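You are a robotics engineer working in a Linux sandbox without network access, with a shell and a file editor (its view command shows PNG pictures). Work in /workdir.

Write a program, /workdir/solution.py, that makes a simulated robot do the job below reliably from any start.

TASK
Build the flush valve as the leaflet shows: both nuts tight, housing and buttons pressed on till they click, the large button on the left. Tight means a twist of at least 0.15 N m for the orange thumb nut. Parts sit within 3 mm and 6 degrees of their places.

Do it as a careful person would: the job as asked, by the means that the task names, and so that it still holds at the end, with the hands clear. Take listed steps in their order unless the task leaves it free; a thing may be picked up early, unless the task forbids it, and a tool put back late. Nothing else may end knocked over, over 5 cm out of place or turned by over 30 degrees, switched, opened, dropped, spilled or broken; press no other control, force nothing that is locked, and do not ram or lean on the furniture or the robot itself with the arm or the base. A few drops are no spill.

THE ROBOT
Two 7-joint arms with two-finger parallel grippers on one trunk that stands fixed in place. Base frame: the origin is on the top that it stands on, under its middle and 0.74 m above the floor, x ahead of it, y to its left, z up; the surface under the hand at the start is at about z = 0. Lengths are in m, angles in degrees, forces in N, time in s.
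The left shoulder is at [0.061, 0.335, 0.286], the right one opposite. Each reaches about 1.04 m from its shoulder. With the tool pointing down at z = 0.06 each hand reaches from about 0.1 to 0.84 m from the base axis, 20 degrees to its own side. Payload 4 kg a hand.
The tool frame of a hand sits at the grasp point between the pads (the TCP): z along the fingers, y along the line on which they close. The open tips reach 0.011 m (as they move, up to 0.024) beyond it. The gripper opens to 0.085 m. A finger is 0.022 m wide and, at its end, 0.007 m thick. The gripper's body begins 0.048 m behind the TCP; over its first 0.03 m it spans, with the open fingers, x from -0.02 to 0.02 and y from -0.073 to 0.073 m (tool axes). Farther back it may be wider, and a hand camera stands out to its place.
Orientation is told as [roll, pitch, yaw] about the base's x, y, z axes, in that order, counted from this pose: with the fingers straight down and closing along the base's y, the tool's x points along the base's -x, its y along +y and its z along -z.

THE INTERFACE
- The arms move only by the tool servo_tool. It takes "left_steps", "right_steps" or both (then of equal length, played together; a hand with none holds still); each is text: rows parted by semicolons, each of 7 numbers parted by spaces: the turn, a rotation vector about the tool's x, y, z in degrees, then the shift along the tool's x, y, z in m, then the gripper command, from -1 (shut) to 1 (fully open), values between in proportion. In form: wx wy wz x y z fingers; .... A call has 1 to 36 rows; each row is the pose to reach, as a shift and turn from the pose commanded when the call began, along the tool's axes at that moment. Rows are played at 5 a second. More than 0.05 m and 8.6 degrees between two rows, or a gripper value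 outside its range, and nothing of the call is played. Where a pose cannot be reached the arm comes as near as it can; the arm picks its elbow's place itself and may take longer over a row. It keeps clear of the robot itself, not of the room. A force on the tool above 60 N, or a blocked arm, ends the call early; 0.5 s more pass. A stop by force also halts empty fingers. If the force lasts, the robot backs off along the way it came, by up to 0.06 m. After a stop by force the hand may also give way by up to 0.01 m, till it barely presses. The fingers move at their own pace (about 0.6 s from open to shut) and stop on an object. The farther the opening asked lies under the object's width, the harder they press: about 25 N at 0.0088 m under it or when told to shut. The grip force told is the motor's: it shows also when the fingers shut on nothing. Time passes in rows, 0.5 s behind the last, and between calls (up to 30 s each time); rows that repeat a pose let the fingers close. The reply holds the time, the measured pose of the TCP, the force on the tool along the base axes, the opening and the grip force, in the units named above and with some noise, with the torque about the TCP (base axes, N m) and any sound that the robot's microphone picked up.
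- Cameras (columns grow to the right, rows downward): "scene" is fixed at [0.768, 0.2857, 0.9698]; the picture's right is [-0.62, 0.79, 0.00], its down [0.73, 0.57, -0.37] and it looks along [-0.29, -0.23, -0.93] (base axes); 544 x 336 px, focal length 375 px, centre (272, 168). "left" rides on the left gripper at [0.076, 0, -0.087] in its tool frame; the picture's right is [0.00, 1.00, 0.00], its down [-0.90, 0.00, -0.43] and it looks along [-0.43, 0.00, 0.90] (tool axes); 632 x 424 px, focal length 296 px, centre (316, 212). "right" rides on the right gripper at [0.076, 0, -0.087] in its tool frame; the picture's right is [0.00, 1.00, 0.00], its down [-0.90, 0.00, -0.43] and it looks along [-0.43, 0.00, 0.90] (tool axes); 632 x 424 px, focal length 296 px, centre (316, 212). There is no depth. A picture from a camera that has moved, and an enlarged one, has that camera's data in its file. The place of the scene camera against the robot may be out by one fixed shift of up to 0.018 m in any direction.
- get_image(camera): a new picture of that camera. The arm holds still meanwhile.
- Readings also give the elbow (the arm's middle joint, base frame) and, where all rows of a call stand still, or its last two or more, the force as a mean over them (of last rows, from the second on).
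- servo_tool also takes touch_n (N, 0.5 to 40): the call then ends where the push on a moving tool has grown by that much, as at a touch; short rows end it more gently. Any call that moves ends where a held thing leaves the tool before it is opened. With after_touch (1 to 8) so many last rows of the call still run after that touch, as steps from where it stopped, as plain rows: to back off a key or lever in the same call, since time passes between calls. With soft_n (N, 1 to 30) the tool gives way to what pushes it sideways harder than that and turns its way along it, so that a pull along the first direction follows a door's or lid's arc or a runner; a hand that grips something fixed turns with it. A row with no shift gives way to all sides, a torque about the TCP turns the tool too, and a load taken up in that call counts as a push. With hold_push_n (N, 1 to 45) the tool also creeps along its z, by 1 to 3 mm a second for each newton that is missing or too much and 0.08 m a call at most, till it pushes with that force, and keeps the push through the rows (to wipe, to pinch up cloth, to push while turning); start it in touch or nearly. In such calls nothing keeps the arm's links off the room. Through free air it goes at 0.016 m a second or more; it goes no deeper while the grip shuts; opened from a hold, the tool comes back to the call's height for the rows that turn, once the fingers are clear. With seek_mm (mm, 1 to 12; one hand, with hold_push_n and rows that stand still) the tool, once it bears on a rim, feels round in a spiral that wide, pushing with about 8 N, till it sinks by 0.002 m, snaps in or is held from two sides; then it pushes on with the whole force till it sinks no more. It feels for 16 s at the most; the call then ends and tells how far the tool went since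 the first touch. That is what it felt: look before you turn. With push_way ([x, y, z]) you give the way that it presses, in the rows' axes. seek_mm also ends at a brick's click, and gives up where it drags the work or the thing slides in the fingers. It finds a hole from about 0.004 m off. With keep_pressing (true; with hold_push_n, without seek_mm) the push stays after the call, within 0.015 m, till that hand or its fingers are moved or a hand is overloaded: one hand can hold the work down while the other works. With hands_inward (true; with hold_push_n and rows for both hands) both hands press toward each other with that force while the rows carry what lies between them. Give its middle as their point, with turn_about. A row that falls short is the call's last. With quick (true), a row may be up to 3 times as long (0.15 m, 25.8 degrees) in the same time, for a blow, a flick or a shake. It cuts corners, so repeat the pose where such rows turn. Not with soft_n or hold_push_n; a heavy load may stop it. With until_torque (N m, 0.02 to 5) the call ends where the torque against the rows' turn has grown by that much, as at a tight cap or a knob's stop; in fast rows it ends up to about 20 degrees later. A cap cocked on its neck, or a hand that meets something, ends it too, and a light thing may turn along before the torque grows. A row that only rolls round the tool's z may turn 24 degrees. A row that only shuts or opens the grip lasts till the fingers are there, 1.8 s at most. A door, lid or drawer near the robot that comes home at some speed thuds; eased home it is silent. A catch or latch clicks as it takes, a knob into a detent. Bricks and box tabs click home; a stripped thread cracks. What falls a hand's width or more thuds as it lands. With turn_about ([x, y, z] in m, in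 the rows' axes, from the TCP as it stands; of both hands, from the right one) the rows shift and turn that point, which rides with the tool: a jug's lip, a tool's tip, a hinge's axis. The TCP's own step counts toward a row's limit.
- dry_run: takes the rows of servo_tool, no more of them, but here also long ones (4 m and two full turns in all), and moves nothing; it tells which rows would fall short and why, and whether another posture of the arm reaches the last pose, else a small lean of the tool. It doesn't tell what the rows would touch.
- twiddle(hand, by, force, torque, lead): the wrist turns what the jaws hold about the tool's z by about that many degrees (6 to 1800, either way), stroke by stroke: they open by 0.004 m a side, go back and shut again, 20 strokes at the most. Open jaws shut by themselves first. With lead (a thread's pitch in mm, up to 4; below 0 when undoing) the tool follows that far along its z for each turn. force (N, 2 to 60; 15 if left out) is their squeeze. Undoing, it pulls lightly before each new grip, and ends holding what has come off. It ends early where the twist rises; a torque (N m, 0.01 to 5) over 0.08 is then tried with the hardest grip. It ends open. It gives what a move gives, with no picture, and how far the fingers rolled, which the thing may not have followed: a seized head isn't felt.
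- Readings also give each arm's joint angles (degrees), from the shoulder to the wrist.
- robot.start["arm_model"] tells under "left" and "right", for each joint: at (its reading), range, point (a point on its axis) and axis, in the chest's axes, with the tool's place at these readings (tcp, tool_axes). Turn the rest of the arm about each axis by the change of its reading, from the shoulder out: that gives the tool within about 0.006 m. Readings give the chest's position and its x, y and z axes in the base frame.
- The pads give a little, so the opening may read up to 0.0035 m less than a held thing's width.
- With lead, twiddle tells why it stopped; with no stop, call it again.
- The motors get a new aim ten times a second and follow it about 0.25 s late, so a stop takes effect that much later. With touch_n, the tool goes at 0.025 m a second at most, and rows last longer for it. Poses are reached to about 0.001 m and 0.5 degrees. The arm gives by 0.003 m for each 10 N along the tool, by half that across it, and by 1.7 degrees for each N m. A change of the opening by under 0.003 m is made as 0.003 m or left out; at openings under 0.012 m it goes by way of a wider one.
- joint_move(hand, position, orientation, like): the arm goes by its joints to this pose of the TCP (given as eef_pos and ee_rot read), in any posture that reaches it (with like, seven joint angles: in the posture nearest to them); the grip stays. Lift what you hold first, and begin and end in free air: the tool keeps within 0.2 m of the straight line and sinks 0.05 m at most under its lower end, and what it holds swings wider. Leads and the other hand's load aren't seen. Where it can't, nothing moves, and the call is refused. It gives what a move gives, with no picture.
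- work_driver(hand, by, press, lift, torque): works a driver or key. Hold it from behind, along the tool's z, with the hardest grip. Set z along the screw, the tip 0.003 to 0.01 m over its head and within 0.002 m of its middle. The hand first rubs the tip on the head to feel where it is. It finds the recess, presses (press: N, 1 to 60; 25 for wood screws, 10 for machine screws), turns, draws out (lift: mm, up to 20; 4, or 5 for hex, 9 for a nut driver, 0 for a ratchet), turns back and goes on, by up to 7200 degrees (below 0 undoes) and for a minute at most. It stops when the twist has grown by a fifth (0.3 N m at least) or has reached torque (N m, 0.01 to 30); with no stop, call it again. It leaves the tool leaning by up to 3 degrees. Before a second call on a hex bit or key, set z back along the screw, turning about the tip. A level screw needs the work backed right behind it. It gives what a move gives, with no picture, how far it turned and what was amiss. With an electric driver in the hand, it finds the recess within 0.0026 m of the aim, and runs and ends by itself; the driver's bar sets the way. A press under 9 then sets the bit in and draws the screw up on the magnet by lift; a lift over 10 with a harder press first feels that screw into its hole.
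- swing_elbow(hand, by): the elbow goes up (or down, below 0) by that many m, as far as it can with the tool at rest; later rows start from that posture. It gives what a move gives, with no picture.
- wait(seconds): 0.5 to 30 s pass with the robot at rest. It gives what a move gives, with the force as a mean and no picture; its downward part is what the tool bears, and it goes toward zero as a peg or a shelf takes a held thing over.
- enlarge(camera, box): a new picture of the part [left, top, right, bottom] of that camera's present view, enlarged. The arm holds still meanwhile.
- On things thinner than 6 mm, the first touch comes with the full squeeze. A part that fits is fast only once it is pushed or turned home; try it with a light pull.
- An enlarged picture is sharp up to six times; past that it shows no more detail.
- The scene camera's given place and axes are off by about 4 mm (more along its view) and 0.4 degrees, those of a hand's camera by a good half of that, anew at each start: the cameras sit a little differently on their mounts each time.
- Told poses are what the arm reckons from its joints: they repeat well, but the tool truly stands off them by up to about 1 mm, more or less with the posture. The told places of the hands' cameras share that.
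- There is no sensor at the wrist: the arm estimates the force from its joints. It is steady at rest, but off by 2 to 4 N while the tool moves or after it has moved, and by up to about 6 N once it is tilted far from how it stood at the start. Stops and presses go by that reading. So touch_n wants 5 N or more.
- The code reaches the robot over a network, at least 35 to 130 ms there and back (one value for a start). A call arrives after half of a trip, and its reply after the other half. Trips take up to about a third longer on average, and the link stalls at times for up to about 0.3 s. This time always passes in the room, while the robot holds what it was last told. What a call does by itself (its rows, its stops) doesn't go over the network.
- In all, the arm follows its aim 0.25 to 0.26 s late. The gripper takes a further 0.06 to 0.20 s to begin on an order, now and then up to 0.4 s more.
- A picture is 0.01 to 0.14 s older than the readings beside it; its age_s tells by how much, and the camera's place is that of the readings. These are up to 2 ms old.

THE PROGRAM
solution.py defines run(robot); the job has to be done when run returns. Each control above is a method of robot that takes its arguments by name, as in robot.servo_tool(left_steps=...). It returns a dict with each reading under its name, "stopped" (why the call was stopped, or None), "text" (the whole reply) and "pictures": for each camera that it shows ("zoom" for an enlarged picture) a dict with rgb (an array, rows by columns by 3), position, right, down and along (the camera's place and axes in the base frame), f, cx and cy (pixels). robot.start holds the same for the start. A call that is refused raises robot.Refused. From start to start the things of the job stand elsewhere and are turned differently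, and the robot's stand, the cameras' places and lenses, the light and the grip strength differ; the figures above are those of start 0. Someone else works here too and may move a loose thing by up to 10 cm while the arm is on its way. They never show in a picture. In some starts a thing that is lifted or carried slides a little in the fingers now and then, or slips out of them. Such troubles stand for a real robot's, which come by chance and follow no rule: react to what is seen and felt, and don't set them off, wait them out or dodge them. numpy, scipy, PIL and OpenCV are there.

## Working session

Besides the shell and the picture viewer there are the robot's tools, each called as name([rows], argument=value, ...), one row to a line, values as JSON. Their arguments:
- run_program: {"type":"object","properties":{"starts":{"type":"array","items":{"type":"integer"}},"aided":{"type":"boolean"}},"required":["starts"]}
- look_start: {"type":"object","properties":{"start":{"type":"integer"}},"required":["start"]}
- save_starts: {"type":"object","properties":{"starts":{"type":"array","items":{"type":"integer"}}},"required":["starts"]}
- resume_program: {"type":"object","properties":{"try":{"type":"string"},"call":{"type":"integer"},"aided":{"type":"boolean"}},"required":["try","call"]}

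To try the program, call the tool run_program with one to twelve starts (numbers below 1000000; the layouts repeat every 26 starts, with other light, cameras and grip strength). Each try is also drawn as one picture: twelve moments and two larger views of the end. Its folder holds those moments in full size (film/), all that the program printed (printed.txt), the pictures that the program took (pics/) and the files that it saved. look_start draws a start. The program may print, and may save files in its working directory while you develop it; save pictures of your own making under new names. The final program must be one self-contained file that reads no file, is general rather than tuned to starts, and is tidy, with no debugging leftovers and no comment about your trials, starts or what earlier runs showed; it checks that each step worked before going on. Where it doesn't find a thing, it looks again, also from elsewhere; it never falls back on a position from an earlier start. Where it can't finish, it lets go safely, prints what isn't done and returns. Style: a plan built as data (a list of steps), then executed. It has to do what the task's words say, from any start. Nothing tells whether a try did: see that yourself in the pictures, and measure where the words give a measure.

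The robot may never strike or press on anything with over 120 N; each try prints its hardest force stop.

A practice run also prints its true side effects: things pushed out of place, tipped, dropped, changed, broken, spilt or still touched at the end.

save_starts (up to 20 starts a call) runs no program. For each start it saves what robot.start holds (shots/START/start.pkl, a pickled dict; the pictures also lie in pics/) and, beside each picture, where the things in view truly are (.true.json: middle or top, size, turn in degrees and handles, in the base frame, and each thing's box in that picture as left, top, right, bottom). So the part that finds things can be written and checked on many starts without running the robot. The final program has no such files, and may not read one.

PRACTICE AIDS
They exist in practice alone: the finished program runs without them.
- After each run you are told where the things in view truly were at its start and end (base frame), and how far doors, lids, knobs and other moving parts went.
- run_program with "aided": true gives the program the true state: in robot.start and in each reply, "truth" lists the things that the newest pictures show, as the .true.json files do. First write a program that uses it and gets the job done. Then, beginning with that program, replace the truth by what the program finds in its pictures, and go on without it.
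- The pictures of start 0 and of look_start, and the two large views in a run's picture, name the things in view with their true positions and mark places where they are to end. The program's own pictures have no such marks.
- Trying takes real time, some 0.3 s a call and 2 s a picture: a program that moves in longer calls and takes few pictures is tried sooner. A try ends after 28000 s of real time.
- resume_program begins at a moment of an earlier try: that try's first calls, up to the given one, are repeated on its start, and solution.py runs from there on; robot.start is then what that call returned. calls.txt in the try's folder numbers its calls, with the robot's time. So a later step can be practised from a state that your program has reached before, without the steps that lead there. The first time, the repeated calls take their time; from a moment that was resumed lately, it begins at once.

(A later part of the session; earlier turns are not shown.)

```bash
cd /workdir; cat src/p1*; cat src/p2*
```

```text
"""Builds the flush valve as its leaflet shows.

Lengths are in millimetres and angles in degrees, except where the robot is spoken to. The parts
are found by matching the edges of their known shapes in the pictures of the hand cameras.
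"""
from contextlib import suppress
from dataclasses import dataclass
from functools import cached_property
from itertools import islice, product

import cv2
import numpy as np
from scipy.fft import fft2, ifft2
from scipy.spatial import cKDTree
from scipy.spatial.transform import Rotation


class Setback(Exception):
    """Something did not work out; the step may be tried again."""


class ShortFall(Setback):
    """An arm did not get where it was sent."""


class Defeat(Exception):
    """The job cannot be finished."""


# ---------------------------------------------------------------- geometry

ORIGIN, UP = np.zeros(3), np.array([0.0, 0.0, 1.0])


def norm(vectors):
    return np.linalg.norm(vectors, axis=-1)


def unit(vectors):
    return vectors / np.maximum(norm(vectors), 1e-9)[..., None]


def rotation(vector):
    return Rotation.from_rotvec(np.radians(vector)).as_matrix()


def rotation_vector(matrix):
    return np.degrees(Rotation.from_matrix(matrix).as_rotvec())


def wrapped(angle, period=360):
    return (angle + period / 2) % period - period / 2


class Pose:
    """A rigid placement: the position p, and the axes as the columns of R."""

    def __init__(self, p=(0, 0, 0), R=np.eye(3)):
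        self.p, self.R = np.array(p, float), np.array(R, float)

    def __matmul__(self, other):
        axes = self.R @ other.R
        return Pose(self.apply(other.p), 1.5 * axes - 0.5 * axes @ axes.T @ axes)   # kept orthonormal

    def inverse(self):
        return Pose(-self.p @ self.R, self.R.T)

    def apply(self, points):
        return np.asarray(points) @ self.R.T + self.p

    def local(self, points):
        return (np.asarray(points) - self.p) @ self.R

    def shifted(self, x=0, y=0, z=0):
        return Pose(self.p + (x, y, z), self.R)

    def at_height(self, z):
        return Pose((*self.p[:2], z), self.R)

    def backed(self, distance):
        return self @ Pose(UP * distance)

    def nudged(self, twist):
        """The pose after a shift along and a turn about its own axes."""
        return self @ Pose(twist[:3], rotation(twist[3:]))

    def twist_to(self, other):
        return np.concatenate([self.local(other.p), rotation_vector(self.R.T @ other.R)])

    @property
    def yaw(self):
        return np.degrees(np.arctan2(-self.R[0, 1], self.R[1, 1]))

    @property
    def tilt(self):
        return np.degrees(np.arccos(np.clip(self.R[2, 2], -1, 1)))


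def upright(p, yaw=0):
    return Pose(p, rotation(UP * yaw))


def pitched(angle):
    return Pose(R=rotation([0, angle, 0]))


def circle(centre, radius):
    """Points on a level circle, with its direction at each."""
    angles = np.linspace(0, 2 * np.pi, int(np.clip(3 * radius, 20, 60)), endpoint=False)
    outward = np.column_stack([np.cos(angles), np.sin(angles), 0 * angles])
    return np.hstack([centre + radius * outward, np.cross(UP, outward)])


def line(start, end):
    """Points on a straight line, with its direction at each."""
    way = np.subtract(end, start)
    count = int(np.clip(norm(way) / 3, 1, 30))
    shares = (np.arange(count)[:, None] + 0.5) / count
    return np.hstack([start + shares * way, np.tile(unit(way), (count, 1))])


@dataclass(frozen=True)
class Solid:
    """An upright prism: round if size is a radius, a box if it is (length, width)."""
    size: object
    low: float
    high: float
    x: float = 0
    y: float = 0
    holes: tuple = ()       # (x, radius) of each
    bevel: float = 0        # by how much its edges are eased
    chrome: bool = False
    core: bool = False      # one that lies within another, but for its ends

    @property
    def round(self):
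        return np.isscalar(self.size)

    def corners(self, z, inset=0):
        half = np.array(self.size) / 2 - inset
        return [np.array([self.x + a * half[0], self.y + b * half[1], z])
                for a, b in ((1, 1), (-1, 1), (-1, -1), (1, -1))]

    def outline(self, z, inset=0):
        if self.round:
            return circle((self.x, self.y, z), self.size - inset)
        corners = self.corners(z, inset)
        return np.vstack([line(corners[k - 1], corners[k]) for k in range(4)])

    @cached_property
    def rims(self):
        """The edges of its two ends."""
        ends = self.high - self.bevel, self.low + self.bevel
        holes = [circle((self.x + x, self.y, z), radius + self.bevel)
                 for z in ends for x, radius in self.holes]
        return np.vstack([self.outline(z, self.bevel) for z in ends] + holes)

    @cached_property
    def flesh(self):
        """Points a little way under its surface."""
        depth = min(3, (self.high - self.low) / 2)
        wall = self.size - self.holes[0][1] if self.round and self.holes else np.inf
        heights = np.linspace(self.low + depth, self.high - depth, 3)
        return np.vstack([self.outline(z, min(3, wall / 2))[::2, :3] for z in heights])

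    def flanks(self, eye):
        """The upright edges, as they stand out when seen from the eye."""
        if self.core:
            return np.zeros((0, 6))
        if self.round:
            centre = np.array([self.x, self.y, self.low])
            toward = (eye - centre) * (1, 1, 0)
            cosines = [min(self.size / max(norm(toward), 1e-6), 1)]
            if self.chrome and norm(toward) > 1.5 * abs(eye[2]):
                cosines.append(0.68)    # as it lies, it mirrors the board outside of these lines
            feet = [centre + self.size * rotation(UP * side * np.degrees(np.arccos(cosine))) @ unit(toward)
                    for cosine in cosines for side in (1, -1)]
        else:
            feet = self.corners(self.low)
        rise = UP * (self.high - self.low - 2 * self.bevel)
        return np.vstack([line(foot, foot + rise) for foot in feet])

    def distance(self, points):
        """How far the points lie outside the outline, seen from above; below 0 inside it."""
        flat = points[:, :2] - (self.x, self.y)
        return norm(flat) - self.size if self.round else (abs(flat) - np.array(self.size) / 2).max(1)

    def hides(self, points, eye):
        """Whether the solid stands between each of the points and the eye."""
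        skin = 0.15 + self.bevel
        start = points - (self.x, self.y, (self.low + self.high) / 2)
        way = eye - points + 1e-7
        footprint = (2 * self.size,) * 2 if self.round else self.size
        half = np.array([*footprint, self.high - self.low]) / 2 - skin
        bounds = np.sort([(-half - start) / way, (half - start) / way], axis=0)
        enter, leave = np.maximum(bounds[0].max(1), 0), np.minimum(bounds[1].min(1), 1)
        start, way = start[:, :2], way[:, :2]
        if self.round:
            nearest = -(start * way).sum(1) / norm(way) ** 2
            miss = norm(start + nearest[:, None] * way)
            chord = np.sqrt(np.maximum(half[0] ** 2 - miss ** 2, 0)) / norm(way)
            enter, leave = np.maximum(enter, nearest - chord), np.minimum(leave, nearest + chord)
        hidden = leave > enter
        for x, radius in self.holes:
            ends = [norm(start + share[:, None] * way - (x, 0)) for share in (enter, leave)]
            hidden &= np.maximum(*ends) > radius + skin
        return hidden


def ring(outer, inner, low, high, bevel=0):
    return Solid(outer, low, high, holes=((0, inner),), bevel=bevel)


# ---------------------------------------------------------------- the kit

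BOARD = 10      # height of the board on which the kit is laid out
STUD = 56       # from the middle of the seat to each stud
LARGE_HOLE, SMALL_HOLE = -12.5, 16.5    # along the housing, from its middle


@dataclass(frozen=True)
class Kind:
    """A sort of part. Its solids stand on the origin; x runs along its length."""
    name: str
    solids: tuple
    colour: str = ""
    period: float = 0       # the turn after which it looks the same; 0 if it is round
    rests: float = BOARD    # height of its foot where it is laid out
    holder: Solid = None    # in or on which it is laid out
    width: float = 0        # between the fingers
    tips: float = 0         # height of the fingertips over its foot
    aside: float = 0        # from its axis to the grip
    handles: tuple = (0,)   # where along its length it can be gripped
    one_way: bool = False   # it looks the same upside down, but does not click home that way

    @cached_property
    def height(self):
        return max(solid.high for solid in self.solids)

    @cached_property
    def rims(self):
        return np.vstack([solid.rims for solid in self.solids])

    @cached_property
    def radius(self):
        return norm(self.rims[:, :2]).max()

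    @property
    def symmetric(self):
        return np.allclose([solid.low + solid.high for solid in self.solids], self.height)

    @property
    def reversible(self):
        return self.symmetric and not self.one_way


SEAT = Kind("valve seat", (
    Solid((170, 110), 0, 13.2, bevel=0.6),
    ring(34.2, 14.5, 13.2, 39, 0.3),
    ring(16.2, 13.3, 5, 45.3, 0.2),
    *(solid for x in (-STUD, STUD) for solid in (
        Solid(7.2, 31, 88, x, bevel=0.3), Solid(4, 88, 176.5, x), Solid(3, 170, 178, x, core=True))),
), period=180)
WEB = Kind("web between the seat's posts", (Solid((132, 20), 13.2, 31),))
KIT_BOARD = Solid((660, 280), 0, BOARD)
BENCH = Kind("board and free table", (KIT_BOARD, Solid((900, 420), -1, 0, y=-20)))     # round the seat
SEAL = Kind("seal", (ring(26, 17, 0, 7, 0.4),), "red", rests=BOARD + 8, holder=Solid(26, 0, 8),
            width=12.5, tips=2.5, aside=19.5)
TUBE = Kind("overflow tube", (
    Solid(14.5, 21, 143.5), Solid(12.7, 135, 149, holes=((0, 11.5),), core=True),
    Solid(25.8, 17, 21, bevel=0.3), Solid(12.5, 0, 17, bevel=0.3),
), "grey", holder=Solid(17.5, 0, 15), width=29, tips=115)
BLUE_FLOAT = Kind("large float", (ring(27, 15.25, 0, 30, 0.3),), "blue", width=54, tips=11)
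GREEN_FLOAT = Kind("small float", (ring(22, 15.25, 0, 24, 0.3),), "green", width=44, tips=6)
BRIDGE_PLATE = Solid((136, 44), 0, 8, holes=((-STUD, 4.8), (0, 15.3), (STUD, 4.8)))
RAILS = Solid((80, 30), 0, 8)
GUIDE_BRIDGE = Kind("guide bridge", (BRIDGE_PLATE,), "yellow", period=180, rests=BOARD + 8,
                    holder=RAILS, width=44, tips=-5, handles=(0, 30, -30))
TOP_BRIDGE = Kind("top bridge", (BRIDGE_PLATE, ring(19, 15.4, 8, 24, 0.3)), "black", period=180,
                  rests=BOARD + 8, holder=RAILS, width=44, tips=-5, handles=(0, 30, -30))
SLEEVE = Kind("spacer sleeve", (ring(9, 4.6, 0, 60, 0.3),), "white", holder=Solid(13.5, 0, 14),
              width=18, tips=36)
NUT = Kind("thumb nut", (ring(12.95, 3.95, 4, 16, 0.1), ring(8, 3.95, 0, 4, 0.1)), "orange",
           width=27, tips=3)
HOUSING = Kind("button housing", (
    Solid((60, 46), 21, 28, holes=((LARGE_HOLE, 12.7), (SMALL_HOLE, 9.2))), ring(22.8, 19.6, 0, 17),
    Solid((60, 46), 16.8, 21, bevel=0.2),
), "white", period=360, width=46, tips=10)
LARGE_BUTTON = Kind("large button", (
    Solid(12, 1.6, 20.4, chrome=True), Solid(10.5, 0, 22, core=True),
), width=24, tips=10, one_way=True)
SMALL_BUTTON = Kind("small button", (
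    Solid(8.5, 1.6, 20.4, chrome=True), Solid(7, 0, 22, core=True),
), width=17, tips=10, one_way=True)


@dataclass(eq=False)
class Thing:
    kind: Kind
    pose: Pose

    @property
    def middle(self):
        return self.pose.apply(UP * self.kind.height / 2)

    @property
    def hull(self):
        return self.pose.apply(self.kind.rims[:, :3])

    @property
    def bottom(self):
        return self.hull[:, 2].min()

    def moved(self, frame, twist):
        """The thing after a shift along and a turn about the axes of this frame."""
        return Thing(self.kind, frame.nudged(twist) @ frame.inverse() @ self.pose)

    def flipped(self):
        return Thing(self.kind, self.pose.backed(self.kind.height) @ pitched(180))

    def facing(self, way):
        """The thing, or its flipped twin, with its top toward this way."""
        return self.flipped() if self.pose.R[:, 2] @ way < 0 else self

    def edges(self, eye):
        """Points on its edges as they would stand out from the eye, and the edges' directions."""
        eye = self.pose.local(eye)
        edges = np.vstack([self.kind.rims, *(solid.flanks(eye) for solid in self.kind.solids)])
        return self.pose.apply(edges[:, :3]), edges[:, 3:] @ self.pose.R.T

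    def hides(self, points, eye):
        points, eye = self.pose.local(points), self.pose.local(eye)
        return np.any([solid.hides(points, eye) for solid in self.kind.solids], axis=0)


def fingertip(opening):
    """How far the fingertips reach beyond the TCP; the fingers swing on links."""
    return np.sqrt(57.15 ** 2 - (opening / 2 - 5.4) ** 2) - 32.5


def gripper(opening):
    """The hand as it points down with its TCP at the origin; it closes along y."""
    tip, half = -fingertip(opening), opening / 2
    fingers = [Solid((width, outer - inner), tip + low, high, y=side * (outer + inner) / 2)
               for side in (-1, 1)
               for width, inner, outer, low, high in (
                   (22, half, half + 7.5, 0, 48), (22, half, half + 13, 7, 48),
                   (40, half + 2, min(half + 36, 73), 37, 48))]
    return Kind("hand", (*fingers, Solid((40, 146), 48, 105), Solid(38, 78, 200)))


CAMERA = Kind("camera", (Solid((36, 26), 84, 200, -83), Solid((40, 26), 102, 200, -52),
                         Solid((26, 26), 86, 200, 43), Solid((42, 92), 135, 200, -60)))
LENS = np.array([-76, 0, 87])


def gaps(pose, opening, points):
    """Between these points and each piece of the hand, as it comes along its axis to this pose."""
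    points = pose.local(points)
    return np.array([np.maximum(solid.distance(points), solid.low - points[:, 2]).min()
                     for solid in gripper(opening).solids + CAMERA.solids])
```

```bash
cd /workdir; cat src/p5*
```

```text
# ---------------------------------------------------------------- the hands

TOOL_AXES = np.array([-1, 1, -1])       # from a hand's upright axes to those of its tool
WIDE_OPEN = 85
CRUISE = 265                            # height of the TCP at which an empty hand clears the kit
YAWS = np.arange(60, 301, 7.5)          # of a hand, well within the range of either wrist
HALF_WAY = 42                           # the lean in the hand at which a lying part can be stood up
LEANS = {0: 0, 20: 14, HALF_WAY: 17, 90: 35, 90 + HALF_WAY: 29, 180: 47}    # the cost of each


class Hand:
    """One arm. Its pose is upright when the fingers point down and close along the base's y."""

    def __init__(self, robot, name):
        self.robot, self.name, self.side = robot, name, 1 if name == "left" else -1
        self.mount = Pose()     # by how much its camera sits otherwise than is told
        self.optics = None      # of that camera, known from its first picture
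        self.load = None        # what it holds, posed in its own axes
        self.clicked = False    # whether a snap was heard in this step
        model = robot.start["arm_model"][name]
        joints = 1000 * np.array([*model["point"][1::2], model["tcp"]])     # shoulder, elbow, wrist, TCP
        self.shoulder = joints[0] + 1000 * np.array(robot.start["chest position"])
        self.limbs, self.wrist_range = norm(np.diff(joints, axis=0)), model["range"][5][1]
        self.read(robot.start)
        self.aim, self.asked = self.pose, min(self.opening, WIDE_OPEN)

    def read(self, reply):
        def own(key):
            return np.array(reply[f"{self.name}_{key}"], float)

        turn = Rotation.from_euler("xyz", own("ee_rot"), degrees=True).as_matrix()
        self.pose = Pose(1000 * own("eef_pos"), turn)
        self.opening = 1000 * float(own("grip_width"))
        self.wrist_yaw = 180 - self.side * own("joint angles")[6]
        self.clicked |= "snap" in str(reply.get("heard"))

    @property
    def held(self):
        return self.load and Thing(self.load.kind, self.pose @ self.load.pose)

    @property
    def height(self):
        """That of the load's foot over the board."""
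        return self.held.pose.p[2] - BOARD

    def path(self, goal, stride=40, turn=7.5):
        """The straight way to the goal, turning the way that keeps the wrist within its range."""
        start = self.aim
        first = self.wrist_yaw + wrapped(start.yaw - self.wrist_yaw)
        last = first + wrapped(goal.yaw - first)
        if abs(last - first) > 20:
            last = goal.yaw % 360
        leans = [rotation_vector(pose.R @ rotation(-UP * pose.yaw)) for pose in (start, goal)]
        count = int(np.ceil(max(norm(goal.p - start.p) / stride,
                                (abs(last - first) + norm(leans[1] - leans[0])) / turn, 1)))
        return [Pose(start.p + share * (goal.p - start.p),
                     rotation(leans[0] + share * (leans[1] - leans[0]))
                     @ rotation(UP * (first + share * (last - first))))
                for share in np.arange(1, count + 1) / count]

    def rows(self, poses):
        fingers, rows = np.clip(2 * self.asked / WIDE_OPEN - 1, -1, 1), []
        for pose in poses:
            shift, turn = self.aim.twist_to(pose).reshape(2, 3) * TOOL_AXES
            rows.append(" ".join(f"{value:.5f}" for value in (*turn, *shift / 1000, fingers)))
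        return {f"{self.name}_steps": ";".join(rows)}

    def leeway(self, goal):
        """By about how many millimetres the goal, and the way down to it, lie within the arm's reach."""
        upper, fore, palm = self.limbs
        over = goal.backed(30 + goal.tilt).at_height(CRUISE)
        arm = np.array([goal.backed(palm).p, over.backed(palm).p]) - self.shoulder
        span = np.minimum(norm(arm), upper + fore - 1)
        cosines = [-unit(arm) @ goal.R[:, 2], (span ** 2 + fore ** 2 - upper ** 2) / (2 * span * fore)]
        bend = np.subtract(*np.degrees(np.arccos(np.clip(cosines, -1, 1))))
        return min(upper + fore - norm(arm).max(), 3 * (self.wrist_range - bend.max())) - 20

    def play(self, poses, **options):
        """Runs one call through these poses. Tells whether it ended at a touch."""
        reply = self.robot.servo_tool(**self.rows(poses), **options)
        self.read(reply)
        goal, stopped = poses[-1], reply["stopped"] or ""
        touched, pushed = "as much as was asked" in stopped, "hold_push_n" in options
        astray = not (touched or pushed) and (stopped or norm(goal.p - self.pose.p) > 12)
        if astray or "seek_mm" in options:
            self.aim = self.pose
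        elif touched or pushed:
            self.aim = goal.backed(goal.local(self.pose.p)[2])
        else:
            self.aim = goal.nudged(0.25 * goal.twist_to(self.pose))
        if "left the tool" in stopped or (self.load and self.opening < self.load.kind.width - 6):
            self.load = None
            raise Setback("the part slipped out of the fingers")
        if astray:
            raise (Setback if stopped else ShortFall)(
                f"the {self.name} arm did not get where it was sent: {stopped or 'it fell short'}")
        return touched

    def move(self, goal, stride=40, **options):
        """Goes straight to the goal. Tells whether it ended at a touch."""
        poses = self.path(goal, stride)
        rows = 22 if abs(poses[-1].yaw % 360 - self.aim.yaw % 360) + goal.tilt + self.aim.tilt > 150 else 36
        return any(self.play(poses[k:k + rows], **options) for k in range(0, len(poses), rows))

    def rest(self):
        """Lets the arm come to a standstill."""
        self.play([self.aim])

    def settle(self, goal):
        """Goes to the goal, and makes up for it if it comes to rest clearly off."""
        for _ in range(3):
            self.move(goal)
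            self.rest()
            if norm((self.pose.p - goal.p)[:2]) < 0.5:
                return

    def rise(self, height):
        if self.aim.p[2] < height - 1:
            self.move(self.aim.at_height(height))

    def travel(self, goal, height=CRUISE):
        """Goes to the goal by way of a height at which nothing is in the way."""
        self.rise(height)
        if goal.p[2] < height - 1:
            self.move(goal.at_height(height))
        self.move(goal)

    def withdraw(self):
        """Draws back gently along the fingers."""
        self.move(self.aim.backed(25 + self.aim.tilt), stride=10)

    def grip(self, opening):
        self.asked = opening
        self.rest()

    def lower(self, height, touch):
        """Lowers the load's foot toward this height over the board, till it meets this force."""
        self.move(self.aim.at_height(self.pose.p[2] + height - self.height), 4, touch_n=touch)

    def release(self):
        """Lets go of the load, if any, and rises clear."""
        if self.load or self.asked < self.opening - 3:
            self.load = None
            self.grip(self.opening + 7)
        if self.aim.p[2] < CRUISE - 1:
            with suppress(ShortFall):   # a push leaves the commanded pose deeper than the hand is
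                self.withdraw()
            self.aim = self.pose
            try:
                self.rise(CRUISE)
            except ShortFall:
                self.move(upright(self.pose.p, self.pose.yaw).at_height(CRUISE))

    def twiddle(self, torque, lead):
        """Screws on what lies between the fingers. Tells how far it ran, and whether it is tight."""
        reply = self.robot.twiddle(hand=self.name, by=1800, force=15, torque=torque, lead=lead)
        self.read(reply)
        self.aim, self.asked, self.load = self.pose, self.opening, None
        if "shut on nothing" in reply["text"]:
            raise Setback("the nut is not between the fingers")
        return lead * float(reply.get("fingers rolled", 0)) / 360, "rose to the torque" in reply["text"]

    def park(self):
        place = upright((450, 420 * self.side, 340), 180)
        if norm(self.pose.p - place.p) > 20:
            self.travel(place)

    def look(self, points=None):
        """A new view: all that the camera sees, or enlarged to the part around these points."""
        self.rest()
        box = self.box_around(points) if points is not None else None
        if box:
            picture = self.robot.enlarge(camera=self.name, box=box)["pictures"]["zoom"]
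        else:
            picture = self.robot.get_image(camera=self.name)["pictures"][self.name]
        view = View(picture, self.mount, Thing(gripper(self.opening), self.pose), self.held)
        if not box:
            self.optics = view.f, view.centre, view.size, self.pose.inverse() @ view.told
        return view

    def look_from(self, stand, points=None, height=CRUISE):
        """A view from this pose, or from as near it as the arm comes."""
        with suppress(ShortFall):
            self.travel(stand, height)
        return self.look(points)

    def box_around(self, points):
        f, centre, size, place = self.optics
        seen = (self.pose @ place @ self.mount).local(points)
        pixels = np.clip(f * seen[:, :2] / np.maximum(seen[:, 2:], 1) + centre, 0, size)
        low, high = pixels.min(0) - 18, pixels.max(0) + 18
        share = max(*((high - low) / size), 0.3)
        if share > 0.85:
            return None
        corner = np.clip((low + high - share * size) / 2, 0, (1 - share) * size)
        return [int(value) for value in (*corner, *(corner + share * size))]


def viewpoint(point, yaw, height=CRUISE, ahead=0, aside=0):
    """The hand's pose with its camera over the point, or so far ahead or aside of it."""
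    return upright((*point[:2], height), yaw) @ Pose((-LENS[0] - ahead, aside, 0))


def grips(part, bench):
    """The poses in which a hand can hold the part, each with its cost: least if it can be fitted so."""
    kind, tip = part.kind, fingertip(part.kind.width)
    body, fingers = kind.solids[0], gripper(kind.width)
    floor = BOARD if abs(part.bottom - kind.rests) < 1 else part.bottom
    for way_up, x, spin, lean in product((part, part.flipped())[:1 + kind.reversible], kind.handles,
                                         np.arange(0, 360, 180 if kind.period else 7.5),
                                         {sign * lean for lean in LEANS for sign in (1, -1)}):
        held_at = max(kind.tips, 0.3 * body.low + 0.7 * body.high) if lean else kind.tips
        pose = (way_up.pose @ upright((x, 0, held_at), spin) @ pitched(-lean)
                @ Pose((0, kind.aside, tip - 10 * bool(lean))))
        if pose.tilt < 57 and abs(pose.R[2, 1]) < 0.6:
            pose = pose.shifted(z=max(floor + 1.5 - Thing(fingers, pose).bottom, 0))
            hull = Thing(fingers, pose).hull
            over_board = KIT_BOARD.distance(bench.pose.local(hull)) < 4
            lift = np.max(BOARD + 1.5 - hull[over_board, 2], initial=0)
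            if Thing(CAMERA, pose).bottom + lift > BOARD + 8:
                cost = LEANS[abs(lean)] + abs(x) / 5 + 4 * lift + 20 * bool(lean) * abs(pose.R[2, 1])
                yield cost, pose.shifted(z=lift)


def as_gripped(hand, part):
    """The part in the hand's axes, as the pads have centred and squared it."""
    kind = part.kind
    pose = hand.pose.inverse() @ (part.facing(hand.pose.R[:, 2]) if kind.reversible else part).pose
    lean = np.degrees(np.arctan2(pose.R[0, 2], pose.R[2, 2]))
    turn = 180 * bool(kind.period and pose.R[1, 1] < 0)
    return Thing(kind, Pose((pose.p[0], -kind.aside, pose.p[2])) @ pitched(lean) @ upright((0, 0, 0), turn))


def holding(hand, place, yaw):
    """The hand's pose, as near this yaw as the load's shape allows, with the load at this place."""
    yaw, period = yaw + hand.load.pose.yaw, hand.load.kind.period
    yaw += wrapped(place.yaw - yaw, period) if period else 0
    return upright(place.p, yaw) @ hand.load.pose.inverse()
```

```bash
cd /workdir; cat src/p6*; cat src/p7*
```

```text
# ---------------------------------------------------------------- the plan

@dataclass(frozen=True, eq=False)
class Step:
    """One part to fit. Heights are over the board, and those of the part are of its foot."""
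    kind: Kind
    action: str         # the method of Job that brings it home
    host: Kind          # what it goes onto
    entry: float        # the height at which it meets that
    home: float         # the height at which it belongs
    x: float = 0        # along the host
    lead_in: float = 8  # how far below the entry it is surely on
    floor: float = 135  # the TCP can go no lower; from there the part slides by itself


# The seat's x runs from left to right for someone who faces the leaflet.
PLAN = [
    Step(SEAL, "slide_on", SEAT, entry=45.3, home=40, floor=69.7),
    Step(TUBE, "slide_on", SEAT, entry=45.3, home=29),
    Step(BLUE_FLOAT, "slide_on", TUBE, entry=178, home=51),
    Step(GUIDE_BRIDGE, "slide_on", SEAT, entry=178, home=88),
    Step(SLEEVE, "slide_on", SEAT, entry=178, home=96, x=-STUD),
    Step(SLEEVE, "slide_on", SEAT, entry=178, home=96, x=STUD),
    Step(GREEN_FLOAT, "slide_on", TUBE, entry=178, home=96),
    Step(TOP_BRIDGE, "slide_on", SEAT, entry=178, home=156),
    Step(NUT, "screw_on", SEAT, entry=178, home=164, x=STUD, lead_in=4),
    Step(NUT, "screw_on", SEAT, entry=178, home=164, x=-STUD, lead_in=4),
    Step(HOUSING, "press_on", TOP_BRIDGE, entry=180, home=164, lead_in=5),
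    Step(LARGE_BUTTON, "press_on", HOUSING, entry=192, home=185, x=LARGE_HOLE, lead_in=3),
    Step(SMALL_BUTTON, "press_on", HOUSING, entry=192, home=185, x=SMALL_HOLE, lead_in=3),
]
TIGHT = 0.28            # N m, with a margin over the 0.15 that is asked
THREAD_PITCH = 1.25
PRESSES = 16, 22, 24, 28    # N, tried in turn till the part clicks
ATTEMPTS = 14           # for each step


# ---------------------------------------------------------------- the job

def without(things, *left_out):
    return [thing for thing in things if thing not in left_out]


class Job:
    def __init__(self, robot):
        self.setbacks = Setback, robot.Refused
        self.left, self.right = self.hands = Hand(robot, "left"), Hand(robot, "right")
        self.seat = self.bench = None
        self.loose = []     # the parts that lie on the board
        self.fitted = {}    # for each finished step, its part
        self.holders = []   # those from which the parts have been taken
        self.bad_grips = []
        self.hand = None        # the one that last went for the part in work
        self.last_seen = None   # the part in work, where it was last at rest

    @property
    def valve(self):
        return [self.seat, Thing(WEB, self.seat.pose), *self.fitted.values()]

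    @property
    def bodies(self):
        return [self.bench, *self.valve, *self.loose]

    @property
    def things(self):
        return self.bodies + self.holders

    def call_on(self, hand):
        """The hand, once the other one is out of its way."""
        without(self.hands, hand)[0].park()
        return hand

    def hand_for(self, point):
        beside = point[1] - self.seat.pose.p[1]
        if abs(beside) < STUD + 20:
            return self.call_on(min(self.hands, key=lambda hand: norm(hand.pose.p - point)))
        return self.call_on(self.left if beside > 0 else self.right)

    def host(self, step):
        return next(thing for thing in self.valve if thing.kind is step.host)

    def place(self, step, height):
        """The pose of the step's part at this height on its way home."""
        host = self.host(step).pose
        spot = host.apply((step.x, 0, BOARD + step.entry - host.p[2]))
        yaw = self.seat.pose.yaw + wrapped(host.yaw - self.seat.pose.yaw, 180)
        return upright((*spot[:2], BOARD + height), yaw)

    def off_axis(self, part, step):
        return norm((part.pose.p - self.place(step, 0).p)[:2])

    def carrying_height(self, hand):
        """The height of the TCP at which the load passes over everything."""
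        hang = max(hand.pose.p[2] - hand.held.bottom, norm(hand.load.pose.p))
        return max(max(thing.hull[:, 2].max() for thing in self.things) + 20 + hang, 235)

    def easiest(self, hands, options, opening, things, yaw=180):
        """The pose of the option that is cheap, roomy and in reach of one of these hands.

        An option is a cost, a pose of the hand, and any poses that must be taken after that one.
        """
        points = np.vstack([thing.hull for thing in things])

        def leeway(pose):
            return max(hand.leeway(pose) for hand in hands)

        def cost(pose):
            room, wrist = gaps(pose, opening, points), pose.backed(250).p - self.seat.pose.p
            crowding = (np.maximum(14 - room, 0) ** 3).sum() ** (1 / 3) + 8 * max(1 - room.min(), 0)
            off_board = max(-wrist[0] - 130, 0) + max(abs(wrist[1]) - 400, 0)
            return (crowding + off_board / 4 + pose.tilt / 20 + max(30 - leeway(pose), 0) / 3
                    + abs(pose.yaw % 360 - yaw) / 100 + max(abs(pose.yaw % 360 - 180) - 122, 0))

        def is_feasible(pose):
            way_down = (pose.backed(35 + pose.tilt / 2).shifted(z=rise) for rise in range(0, 200, 25))
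            return leeway(pose) > 0 and all(gaps(over, opening, points).min() > 1 for over in way_down)

        for _, *poses in sorted(options, key=lambda option: option[0] + sum(map(cost, option[1:]))):
            if all(map(is_feasible, poses)):
                return poses[0]
        raise Setback("no way of holding the part is in reach")

    # ------------------------------------------------------------ looking round

    def survey(self, hand):
        """Finds the seat and the parts on this hand's side, and sets its camera right by them."""
        self.call_on(hand).asked = WIDE_OPEN
        for x, y in ((560, 100), (560, -100), (560, 300), (680, 100), (450, 100)):
            views = [hand.look_from(viewpoint((x, y * hand.side), 180, 350))]
            if seats := Overview(views, (x - 90, (y - 100) * hand.side)).standing(SEAT):
                break
        else:
            raise Defeat("the valve seat was not found")
        self.seat = seat = Thing(SEAT, upright(seats[0].pose.p, seats[0].pose.yaw % 180))
        self.bench = Thing(BENCH, seat.pose.at_height(0))
        for yaw, ahead in ((90, 0), (180, 100), (270, 0))[::hand.side]:
            views.append(hand.look_from(viewpoint(seat.pose.p, yaw, 285, ahead), seat.hull))
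        hand.mount = calibrate([seat], views, rough_mount(seat, views))
        for x, y, yaw in ((0, 200, 180 + 90 * hand.side), (70, 290, 180), (70, 150, 180)):
            views.append(hand.look_from(viewpoint(seat.pose.p + (x, y * hand.side, 0), yaw)))
        overview = Overview(views[-3:], seat.pose.p + (0, 190 * hand.side, 0))
        board = overview.tops([self.bench])[BOARD]
        parts, known = [], [thing.kind for thing in self.loose]
        for kind in sorted((step.kind for step in PLAN), key=lambda kind: -kind.radius):
            if kind in known:
                known.remove(kind)
            else:
                parts += [part for part in overview.standing(kind, board, self.things + parts)
                          if (part.middle - seat.middle)[1] * hand.side > 0][:1]
        hand.mount = calibrate([seat, *parts], views, hand.mount)
        self.loose += parts

    def close_views(self, hand, guesses):
        """Three enlarged views of the guesses, from where the first of them is least hidden."""
        first, views = guesses[0], []

        def hidden(yaw):
            eye = viewpoint(first.middle, yaw, CRUISE, 110).apply(LENS)
            return np.any([thing.hides(first.hull, eye) for thing in self.bodies], axis=0).mean()

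        hand.asked = WIDE_OPEN
        yaw = min(range(75, 211, 15), key=lambda yaw: hidden(yaw) + hidden(yaw + 75) + abs(yaw - 142) / 500)
        stands = [(yaw, 110), (yaw + 37.5, 20), (yaw + 75, 110)]
        for yaw, ahead in stands[::1 if hand.aim.yaw % 360 < yaw + 37.5 else -1]:
            views.append(hand.look_from(viewpoint(first.middle, yaw, CRUISE, ahead),
                                        np.vstack([guess.hull for guess in guesses])))
        return views

    def best_fit(self, guesses, views):
        """The possible fit near any of the guesses that the views bear out best, or None."""
        first, others, scores = guesses[0], self.bodies, {}
        plain = refine(search(first, views, (3, 3, 4, 0, 0, 0), others), views,
                       (2, 2, 3, 1, 1, 2 * bool(first.kind.period)), others)
        for fit in (plain, *(polish(guess, views, others) for guess in guesses)):
            if (is_apart(fit, [self.bench, *self.valve], 0.06) and is_apart(fit, self.loose, 0.45)
                    and np.mean([view.shows(fit.hull) for view in views]) > 0.6
                    and len(edges_of(fit, views, others)) > 1 and has_hue(fit, views, others)):
                likeliest = fit is plain and abs(wrapped(fit.pose.tilt, 90)) < 4
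                scores[fit] = support(fit, views, others) + 0.08 * likeliest
        return max((fit for fit in scores if scores[fit] > 0.55), key=scores.get, default=None)

    def examine(self, guess, views=None):
        """The part as it lies in any way near this guess, or None."""
        views = views or self.close_views(self.hand_for(guess.middle), [guess])
        strays = Overview(views, guess.middle, self.things, 120).strays(guess.kind, self.things, 30)
        return self.best_fit([*strays[:4], guess], views)

    def inspect(self, hand, step):
        """The step's part as it is seen at its place, on the way there or close by, or None."""
        guesses = [Thing(step.kind, self.place(step, height))
                   for height in np.arange(step.home, step.entry + 8, 13)]
        views = self.close_views(hand, guesses)
        return self.best_fit(guesses, views) or self.examine(guesses[0], views)

    def hunt(self, kind, near):
        """Looks for a part that is not where it was: first near that place, then all round."""
        places, tried = self.seat.pose.apply(list(product((-240, 0, 240), (-100, 70), [0]))), []
        for place in (near, *sorted(places, key=lambda place: norm(place - near))):
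            hand = self.hand_for(place)
            hand.asked = WIDE_OPEN
            views = [hand.look_from(viewpoint(place, yaw, 290, ahead))
                     for yaw, ahead in ((120, 100), (180, 20), (240, 100))]
            overview = Overview(views, place, self.things)
            for bases in [self.bench], self.valve + self.holders:
                fresh = (guess for guess in overview.strays(kind, bases, 45)
                         if all(norm(guess.middle - point) > 35 for point in tried))
                for guess in islice(fresh, 3):
                    if part := self.examine(guess):
                        return part
                    tried.append(guess.middle)
        raise Defeat(f"the {kind.name} was not found")

    def move_valve(self, pose):
        change = pose @ self.seat.pose.inverse()
        for thing in self.valve:
            thing.pose = change @ thing.pose

    def follow_seat(self, views):
        """Updates the valve's place from these views. Tells how well they show it: 0 if they do not."""
        others = without(self.things, self.seat)
        seat = locate(self.seat, views, others, span=4)
        if (score := support(seat, views, others)) < 0.5:
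            return 0
        self.move_valve(seat.pose)
        return score

    def regain_seat(self, hand, height=CRUISE):
        """Finds the valve again, in case it has been moved."""
        was, scores = self.seat.pose, {}
        for aside in (-80, 80)[::hand.side]:
            views = [hand.look_from(viewpoint(was.p, 180, height + 20, 60, aside), height=height)]
            guesses = Overview(views, was.p).guesses(SEAT, {BOARD: True}, count=3)
            for pose in (was, *(guess.pose for guess in guesses)):
                self.move_valve(upright(pose.p, was.yaw + wrapped(pose.yaw - was.yaw, 180)))
                score = self.follow_seat(views)
                scores[self.seat.pose] = score
            self.move_valve(max(scores, key=scores.get))
            if any(scores.values()):
                return
        raise Setback("the valve was not found")

    def regard_load(self, hand, view):
        """Updates how the part sits in the fingers: as it did, or where it has slid."""
        held, others, view.load = hand.held, self.valve, None
        slack = 0.5, 0.5, 0.5, bool(held.kind.aside), 0.3, 0.5 * bool(held.kind.period)
        sunk = search(held, [view], (0, 0, 14, 0, 0, 0), others, hand.pose)
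        askew = search(held, [view], (8, 0, 14, 0, 25, 0), others, hand.pose)
        fits = [refine(guess, [view], slack, others, hand.pose)
                for guess in (sunk if norm(sunk.middle - held.middle) > 2 else held, askew)]
        scores = [support(fit, [view], others) - doubt for fit, doubt in zip(fits, (0, 0.2))]
        if max(scores) < 0.33:
            raise Setback(f"the {held.kind.name} does not show between the fingers")
        view.load = fits[np.argmax(scores)]
        hand.load = Thing(held.kind, hand.pose.inverse() @ view.load.pose)

    # ------------------------------------------------------------ taking and leaving a part

    def choose_grip(self, part, opening):
        """The best grip; those like one that has failed are avoided."""
        options = [(cost + 8 * sum(norm(pose.twist_to(bad)) < 25 for bad in self.bad_grips), pose)
                   for cost, pose in grips(part, self.bench)]
        return self.easiest(self.hands, options, opening, self.things)

    def take_hold(self, part):
        """Grips the part with the hand that reaches it best, looking again at each stage of the way."""
        kind, others, views = part.kind, self.things, []

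        def look_again(span, enough=0.4):
            views.append(hand.look(part.hull))
            seen = locate(part, views[-1:], others, span)
            if norm(seen.middle - part.middle) > span - 1 or not is_there(seen, views[-1:], others, enough):
                raise Setback(f"the {kind.name} is not where it was")
            part.pose = locate(seen, views, others, 0).pose

        opening = kind.width + (9 if kind.aside else 16)
        chosen = self.choose_grip(part, opening)
        grip = part.pose.inverse() @ chosen
        clear = chosen.local(part.hull)[:, 2].max() + fingertip(opening) + 25
        self.hand = hand = self.call_on(max(self.hands, key=lambda hand: hand.leeway(chosen)))
        hand.asked = opening
        with suppress(ShortFall):
            hand.travel(viewpoint(part.middle, chosen.yaw))
        look_again(8)
        self.bad_grips.append(chosen)
        hand.travel((part.pose @ grip).backed(clear))
        look_again(3.5)
        hand.move((part.pose @ grip).backed(clear - 15))
        if hand.move(part.pose @ grip, 8, touch_n=10) and hand.move(part.pose @ grip, 4, touch_n=8):
            raise Setback(f"the fingers met something at the {kind.name}")
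        look_again(3.5, 0.35)
        hand.grip(0)
        if abs(hand.opening - kind.width) > 3.5:
            raise Setback(f"the fingers did not close on the {kind.name}")
        self.bad_grips.pop()
        hand.load = as_gripped(hand, part)
        return hand

    def lay_down(self, hand):
        """Puts the load on a free spot of the board, as near to upright as the hand can turn it."""
        lean = np.degrees(np.arctan2(*hand.load.pose.R[::2, 2]))
        quarters = np.sign(lean) * round((abs(lean) - 20) / 90)
        taken = cKDTree(np.vstack([thing.hull for thing in self.things])[:, :2])
        options = []
        for x, y, yaw in product(range(-90, 121, 30), range(0, 301, 25), (90, 270)):
            pose = upright((0, 0, 0), yaw) @ pitched(90 * quarters - lean)
            part = Thing(hand.load.kind, pose @ hand.load.pose)
            shift = self.seat.pose.p + (x, y * hand.side, 0) - (*part.middle[:2], part.bottom)
            hull = part.hull + shift
            gap = min(taken.query(hull[:, :2])[0].min(), -KIT_BOARD.distance(self.seat.pose.local(hull)).max())
            if gap > 3 and is_apart(Thing(part.kind, part.pose.shifted(*shift)), self.things, 0.01):
                goal = pose.shifted(*shift)
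                next_lean = 90 * quarters - (90 - HALF_WAY) * np.sign(quarters)
                options.append((-min(gap, 40) / 2, goal, goal @ pitched(lean - next_lean)))
        goal = self.easiest([hand], options, hand.opening + 8, self.things)
        if hand.aim.p[2] < (height := self.carrying_height(hand)):
            hand.withdraw()
        hand.travel(goal.shifted(z=20), height)
        for _ in range(3):
            if hand.held.bottom > BOARD + 1.5:
                hand.move(goal.shifted(z=-3), 4, touch_n=6)
        self.last_seen = hand.held

    # ------------------------------------------------------------ fitting a part

    def lowest(self, hand, step):
        """The height down to which the hand can follow its load."""
        return step.floor + hand.load.pose.p[2]

    def line_up(self, hand, step):
        """Brings the load just over what it goes onto."""
        host, height = self.host(step), self.carrying_height(hand)
        for _ in range(3):
            end = self.place(step, max(step.home, self.lowest(hand, step)))
            yaw = self.easiest([hand], [(0, holding(hand, end, yaw)) for yaw in YAWS], step.kind.width + 8,
                               self.valve, hand.pose.yaw % 360).yaw
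            hand.travel(viewpoint(end.p, yaw, height, aside=60 * (step.kind.radius > 50)), height)
            views = [hand.look(np.vstack([self.seat.hull, host.hull]))]
            if self.follow_seat(views):
                break
            self.regain_seat(hand, height)
        else:
            raise Setback("the valve does not show clearly")
        hand.travel(holding(hand, self.place(step, step.entry + 18), yaw), height)
        mouth = self.place(step, step.entry).apply(circle((0, 0, 0), 40)[:, :3])
        views.append(hand.look(np.vstack([hand.held.hull, mouth])))
        self.regard_load(hand, views[-1])
        if hand.load.pose.tilt > 8 or self.lowest(hand, step) > step.entry + 1:
            raise Setback(f"the {step.kind.name} has slid too far in the fingers")
        views[0].load = Thing(step.kind, views[0].hand.pose @ hand.load.pose)
        if host is self.seat:
            self.follow_seat(views)
        else:
            host.pose = locate(host, views, without(self.valve, host), 2).pose
        hand.settle(holding(hand, self.place(step, step.entry + 3), yaw))

    def ease_down(self, hand, step, height, reach):
        """Lowers the load toward this height, feeling round if it catches. Tells whether it got there."""
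        lowest = self.lowest(hand, step)
        enough = max(height, lowest + 1) + 1.5
        for touch in (7, 8):
            if hand.height > enough:
                hand.lower(max(height - 4, lowest), touch)
        if hand.height > enough:
            hand.play([hand.aim] * 2, hold_push_n=9, seek_mm=reach)
        return hand.height < enough

    def enter(self, hand, step):
        """Starts the load onto its host."""
        for reach in (3, 4, 5):
            if reach > 3 or not self.is_on_host(hand.held, step):
                self.line_up(hand, step)
            if self.ease_down(hand, step, step.entry - step.lead_in, reach):
                return
        raise Setback(f"the {step.kind.name} does not go on")

    def slide_on(self, hand, step):
        """Lowers the part till it rests, or as far as the hand can follow it."""
        if not any(self.ease_down(hand, step, step.home, reach) for reach in (2, 2, 3)):
            raise Setback(f"the {step.kind.name} sticks on its way down")

    def screw_on(self, hand, step):
        hand.lower(step.home, 6)
        height, hang = hand.height, hand.pose.p[2] - hand.height - BOARD
        for _ in range(6):
            run_down, tight = hand.twiddle(TIGHT, THREAD_PITCH)
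            if tight:
                return
            height = max(height - run_down, step.home)
            hand.move(upright(self.place(step, height + hang).p, hand.pose.yaw))
        raise Setback("the nut does not come tight")

    def press_on(self, hand, step):
        for force in PRESSES:
            hand.play([hand.aim] * 2, hold_push_n=force)
            if self.left.clicked or self.right.clicked:
                return
        if step.kind.one_way:
            hand.load = hand.load.flipped()
        raise Setback(f"the {step.kind.name} does not click")

    # ------------------------------------------------------------ running the plan

    def next_part(self, step, near):
        """The part for this step: a loose one, or the one that was last had near this point."""
        if near is None:
            parts = [thing for thing in self.loose if thing.kind is step.kind]
            if parts:
                return min(parts, key=lambda thing: norm(thing.pose.p - self.seat.pose.p))
            near = self.seat.pose.p
        part = None
        if norm((near - self.place(step, 0).p)[:2]) < 90:
            hand = self.hand_for(near)
            with suppress(Setback):
                self.regain_seat(hand)
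            part = self.inspect(hand, step)
        if not part and self.last_seen and norm((near - self.last_seen.middle)[:2]) < 70:
            part = self.examine(self.last_seen)
        part = part or self.hunt(step.kind, near)
        if step.kind.one_way and self.last_seen:
            part = part.facing(self.last_seen.pose.R[:, 2])
        return steadied(part)

    def is_home(self, part, step):
        miss = self.place(step, step.home).twist_to(part.pose)
        turned = wrapped(miss[5], step.kind.period) if step.kind.period else 0
        return norm(miss[:2]) < 2.8 and -4 < miss[2] < 2 and part.pose.tilt < 5 and abs(turned) < 5

    def fit(self, part, step):
        """Takes the part and brings it home. Returns it as it is seen there."""
        if part in self.loose:
            self.loose.remove(part)
            if part.kind.holder:
                self.holders.append(Thing(Kind("holder", (part.kind.holder,)), part.pose.at_height(BOARD)))
        self.last_seen = part
        hand = self.take_hold(part)
        if not self.is_on_host(hand.held, step):
            hand.withdraw()
            self.regard_load(hand, hand.look(hand.held.hull))
        if hand.load.pose.tilt > 8:
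            raise Setback(f"the {step.kind.name} has to be stood up first")
        self.enter(hand, step)
        getattr(self, step.action)(hand, step)
        hand.release()
        part = self.inspect(hand, step)
        if not part and step.action != "slide_on":
            return Thing(step.kind, self.place(step, step.home))    # its click or twist has told
        if not (part and self.is_home(part, step)):
            raise Setback(f"the {step.kind.name} does not sit at its place")
        return part

    def is_on_host(self, part, step):
        return self.off_axis(part, step) < 4 and part.pose.tilt < 6 and part.bottom < BOARD + step.entry - 2

    def free(self, hand, step):
        """Frees the hand after a setback. Tells where it last had the part."""
        if hand.load and not self.is_on_host(hand.held, step):
            self.lay_down(hand)
        near = hand.pose.p
        hand.release()
        return near

    def carry_out(self, step):
        self.hand = self.last_seen = None
        self.left.clicked = self.right.clicked = False
        for _ in range(ATTEMPTS):
            try:
                near = self.free(self.hand, step) if self.hand else None
                part = self.next_part(step, near)
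                if step.action != "slide_on" or not self.is_home(part, step):
                    part = self.fit(part, step)
                self.fitted[step] = Thing(step.kind, upright((*part.middle[:2], BOARD + step.home),
                                                             part.pose.yaw * bool(step.kind.period)))
                return
            except self.setbacks as setback:
                print(f"Trying again: {setback}.")
        if self.hand:
            self.free(self.hand, step)
        raise Defeat(f"the {step.kind.name} could not be fitted")


def run(robot):
    job = Job(robot)
    try:
        job.survey(job.left)
        job.survey(job.right)
        for step in PLAN:
            job.carry_out(step)
        print("The valve is built.")
    except (Defeat, *job.setbacks) as trouble:
        missing = [step.kind.name for step in PLAN if step not in job.fitted]
        print(f"Stopped: {trouble}. Not fitted: {', '.join(missing)}.")
    for hand in job.hands:
        with suppress(*job.setbacks):
            hand.release()
            hand.park()
```

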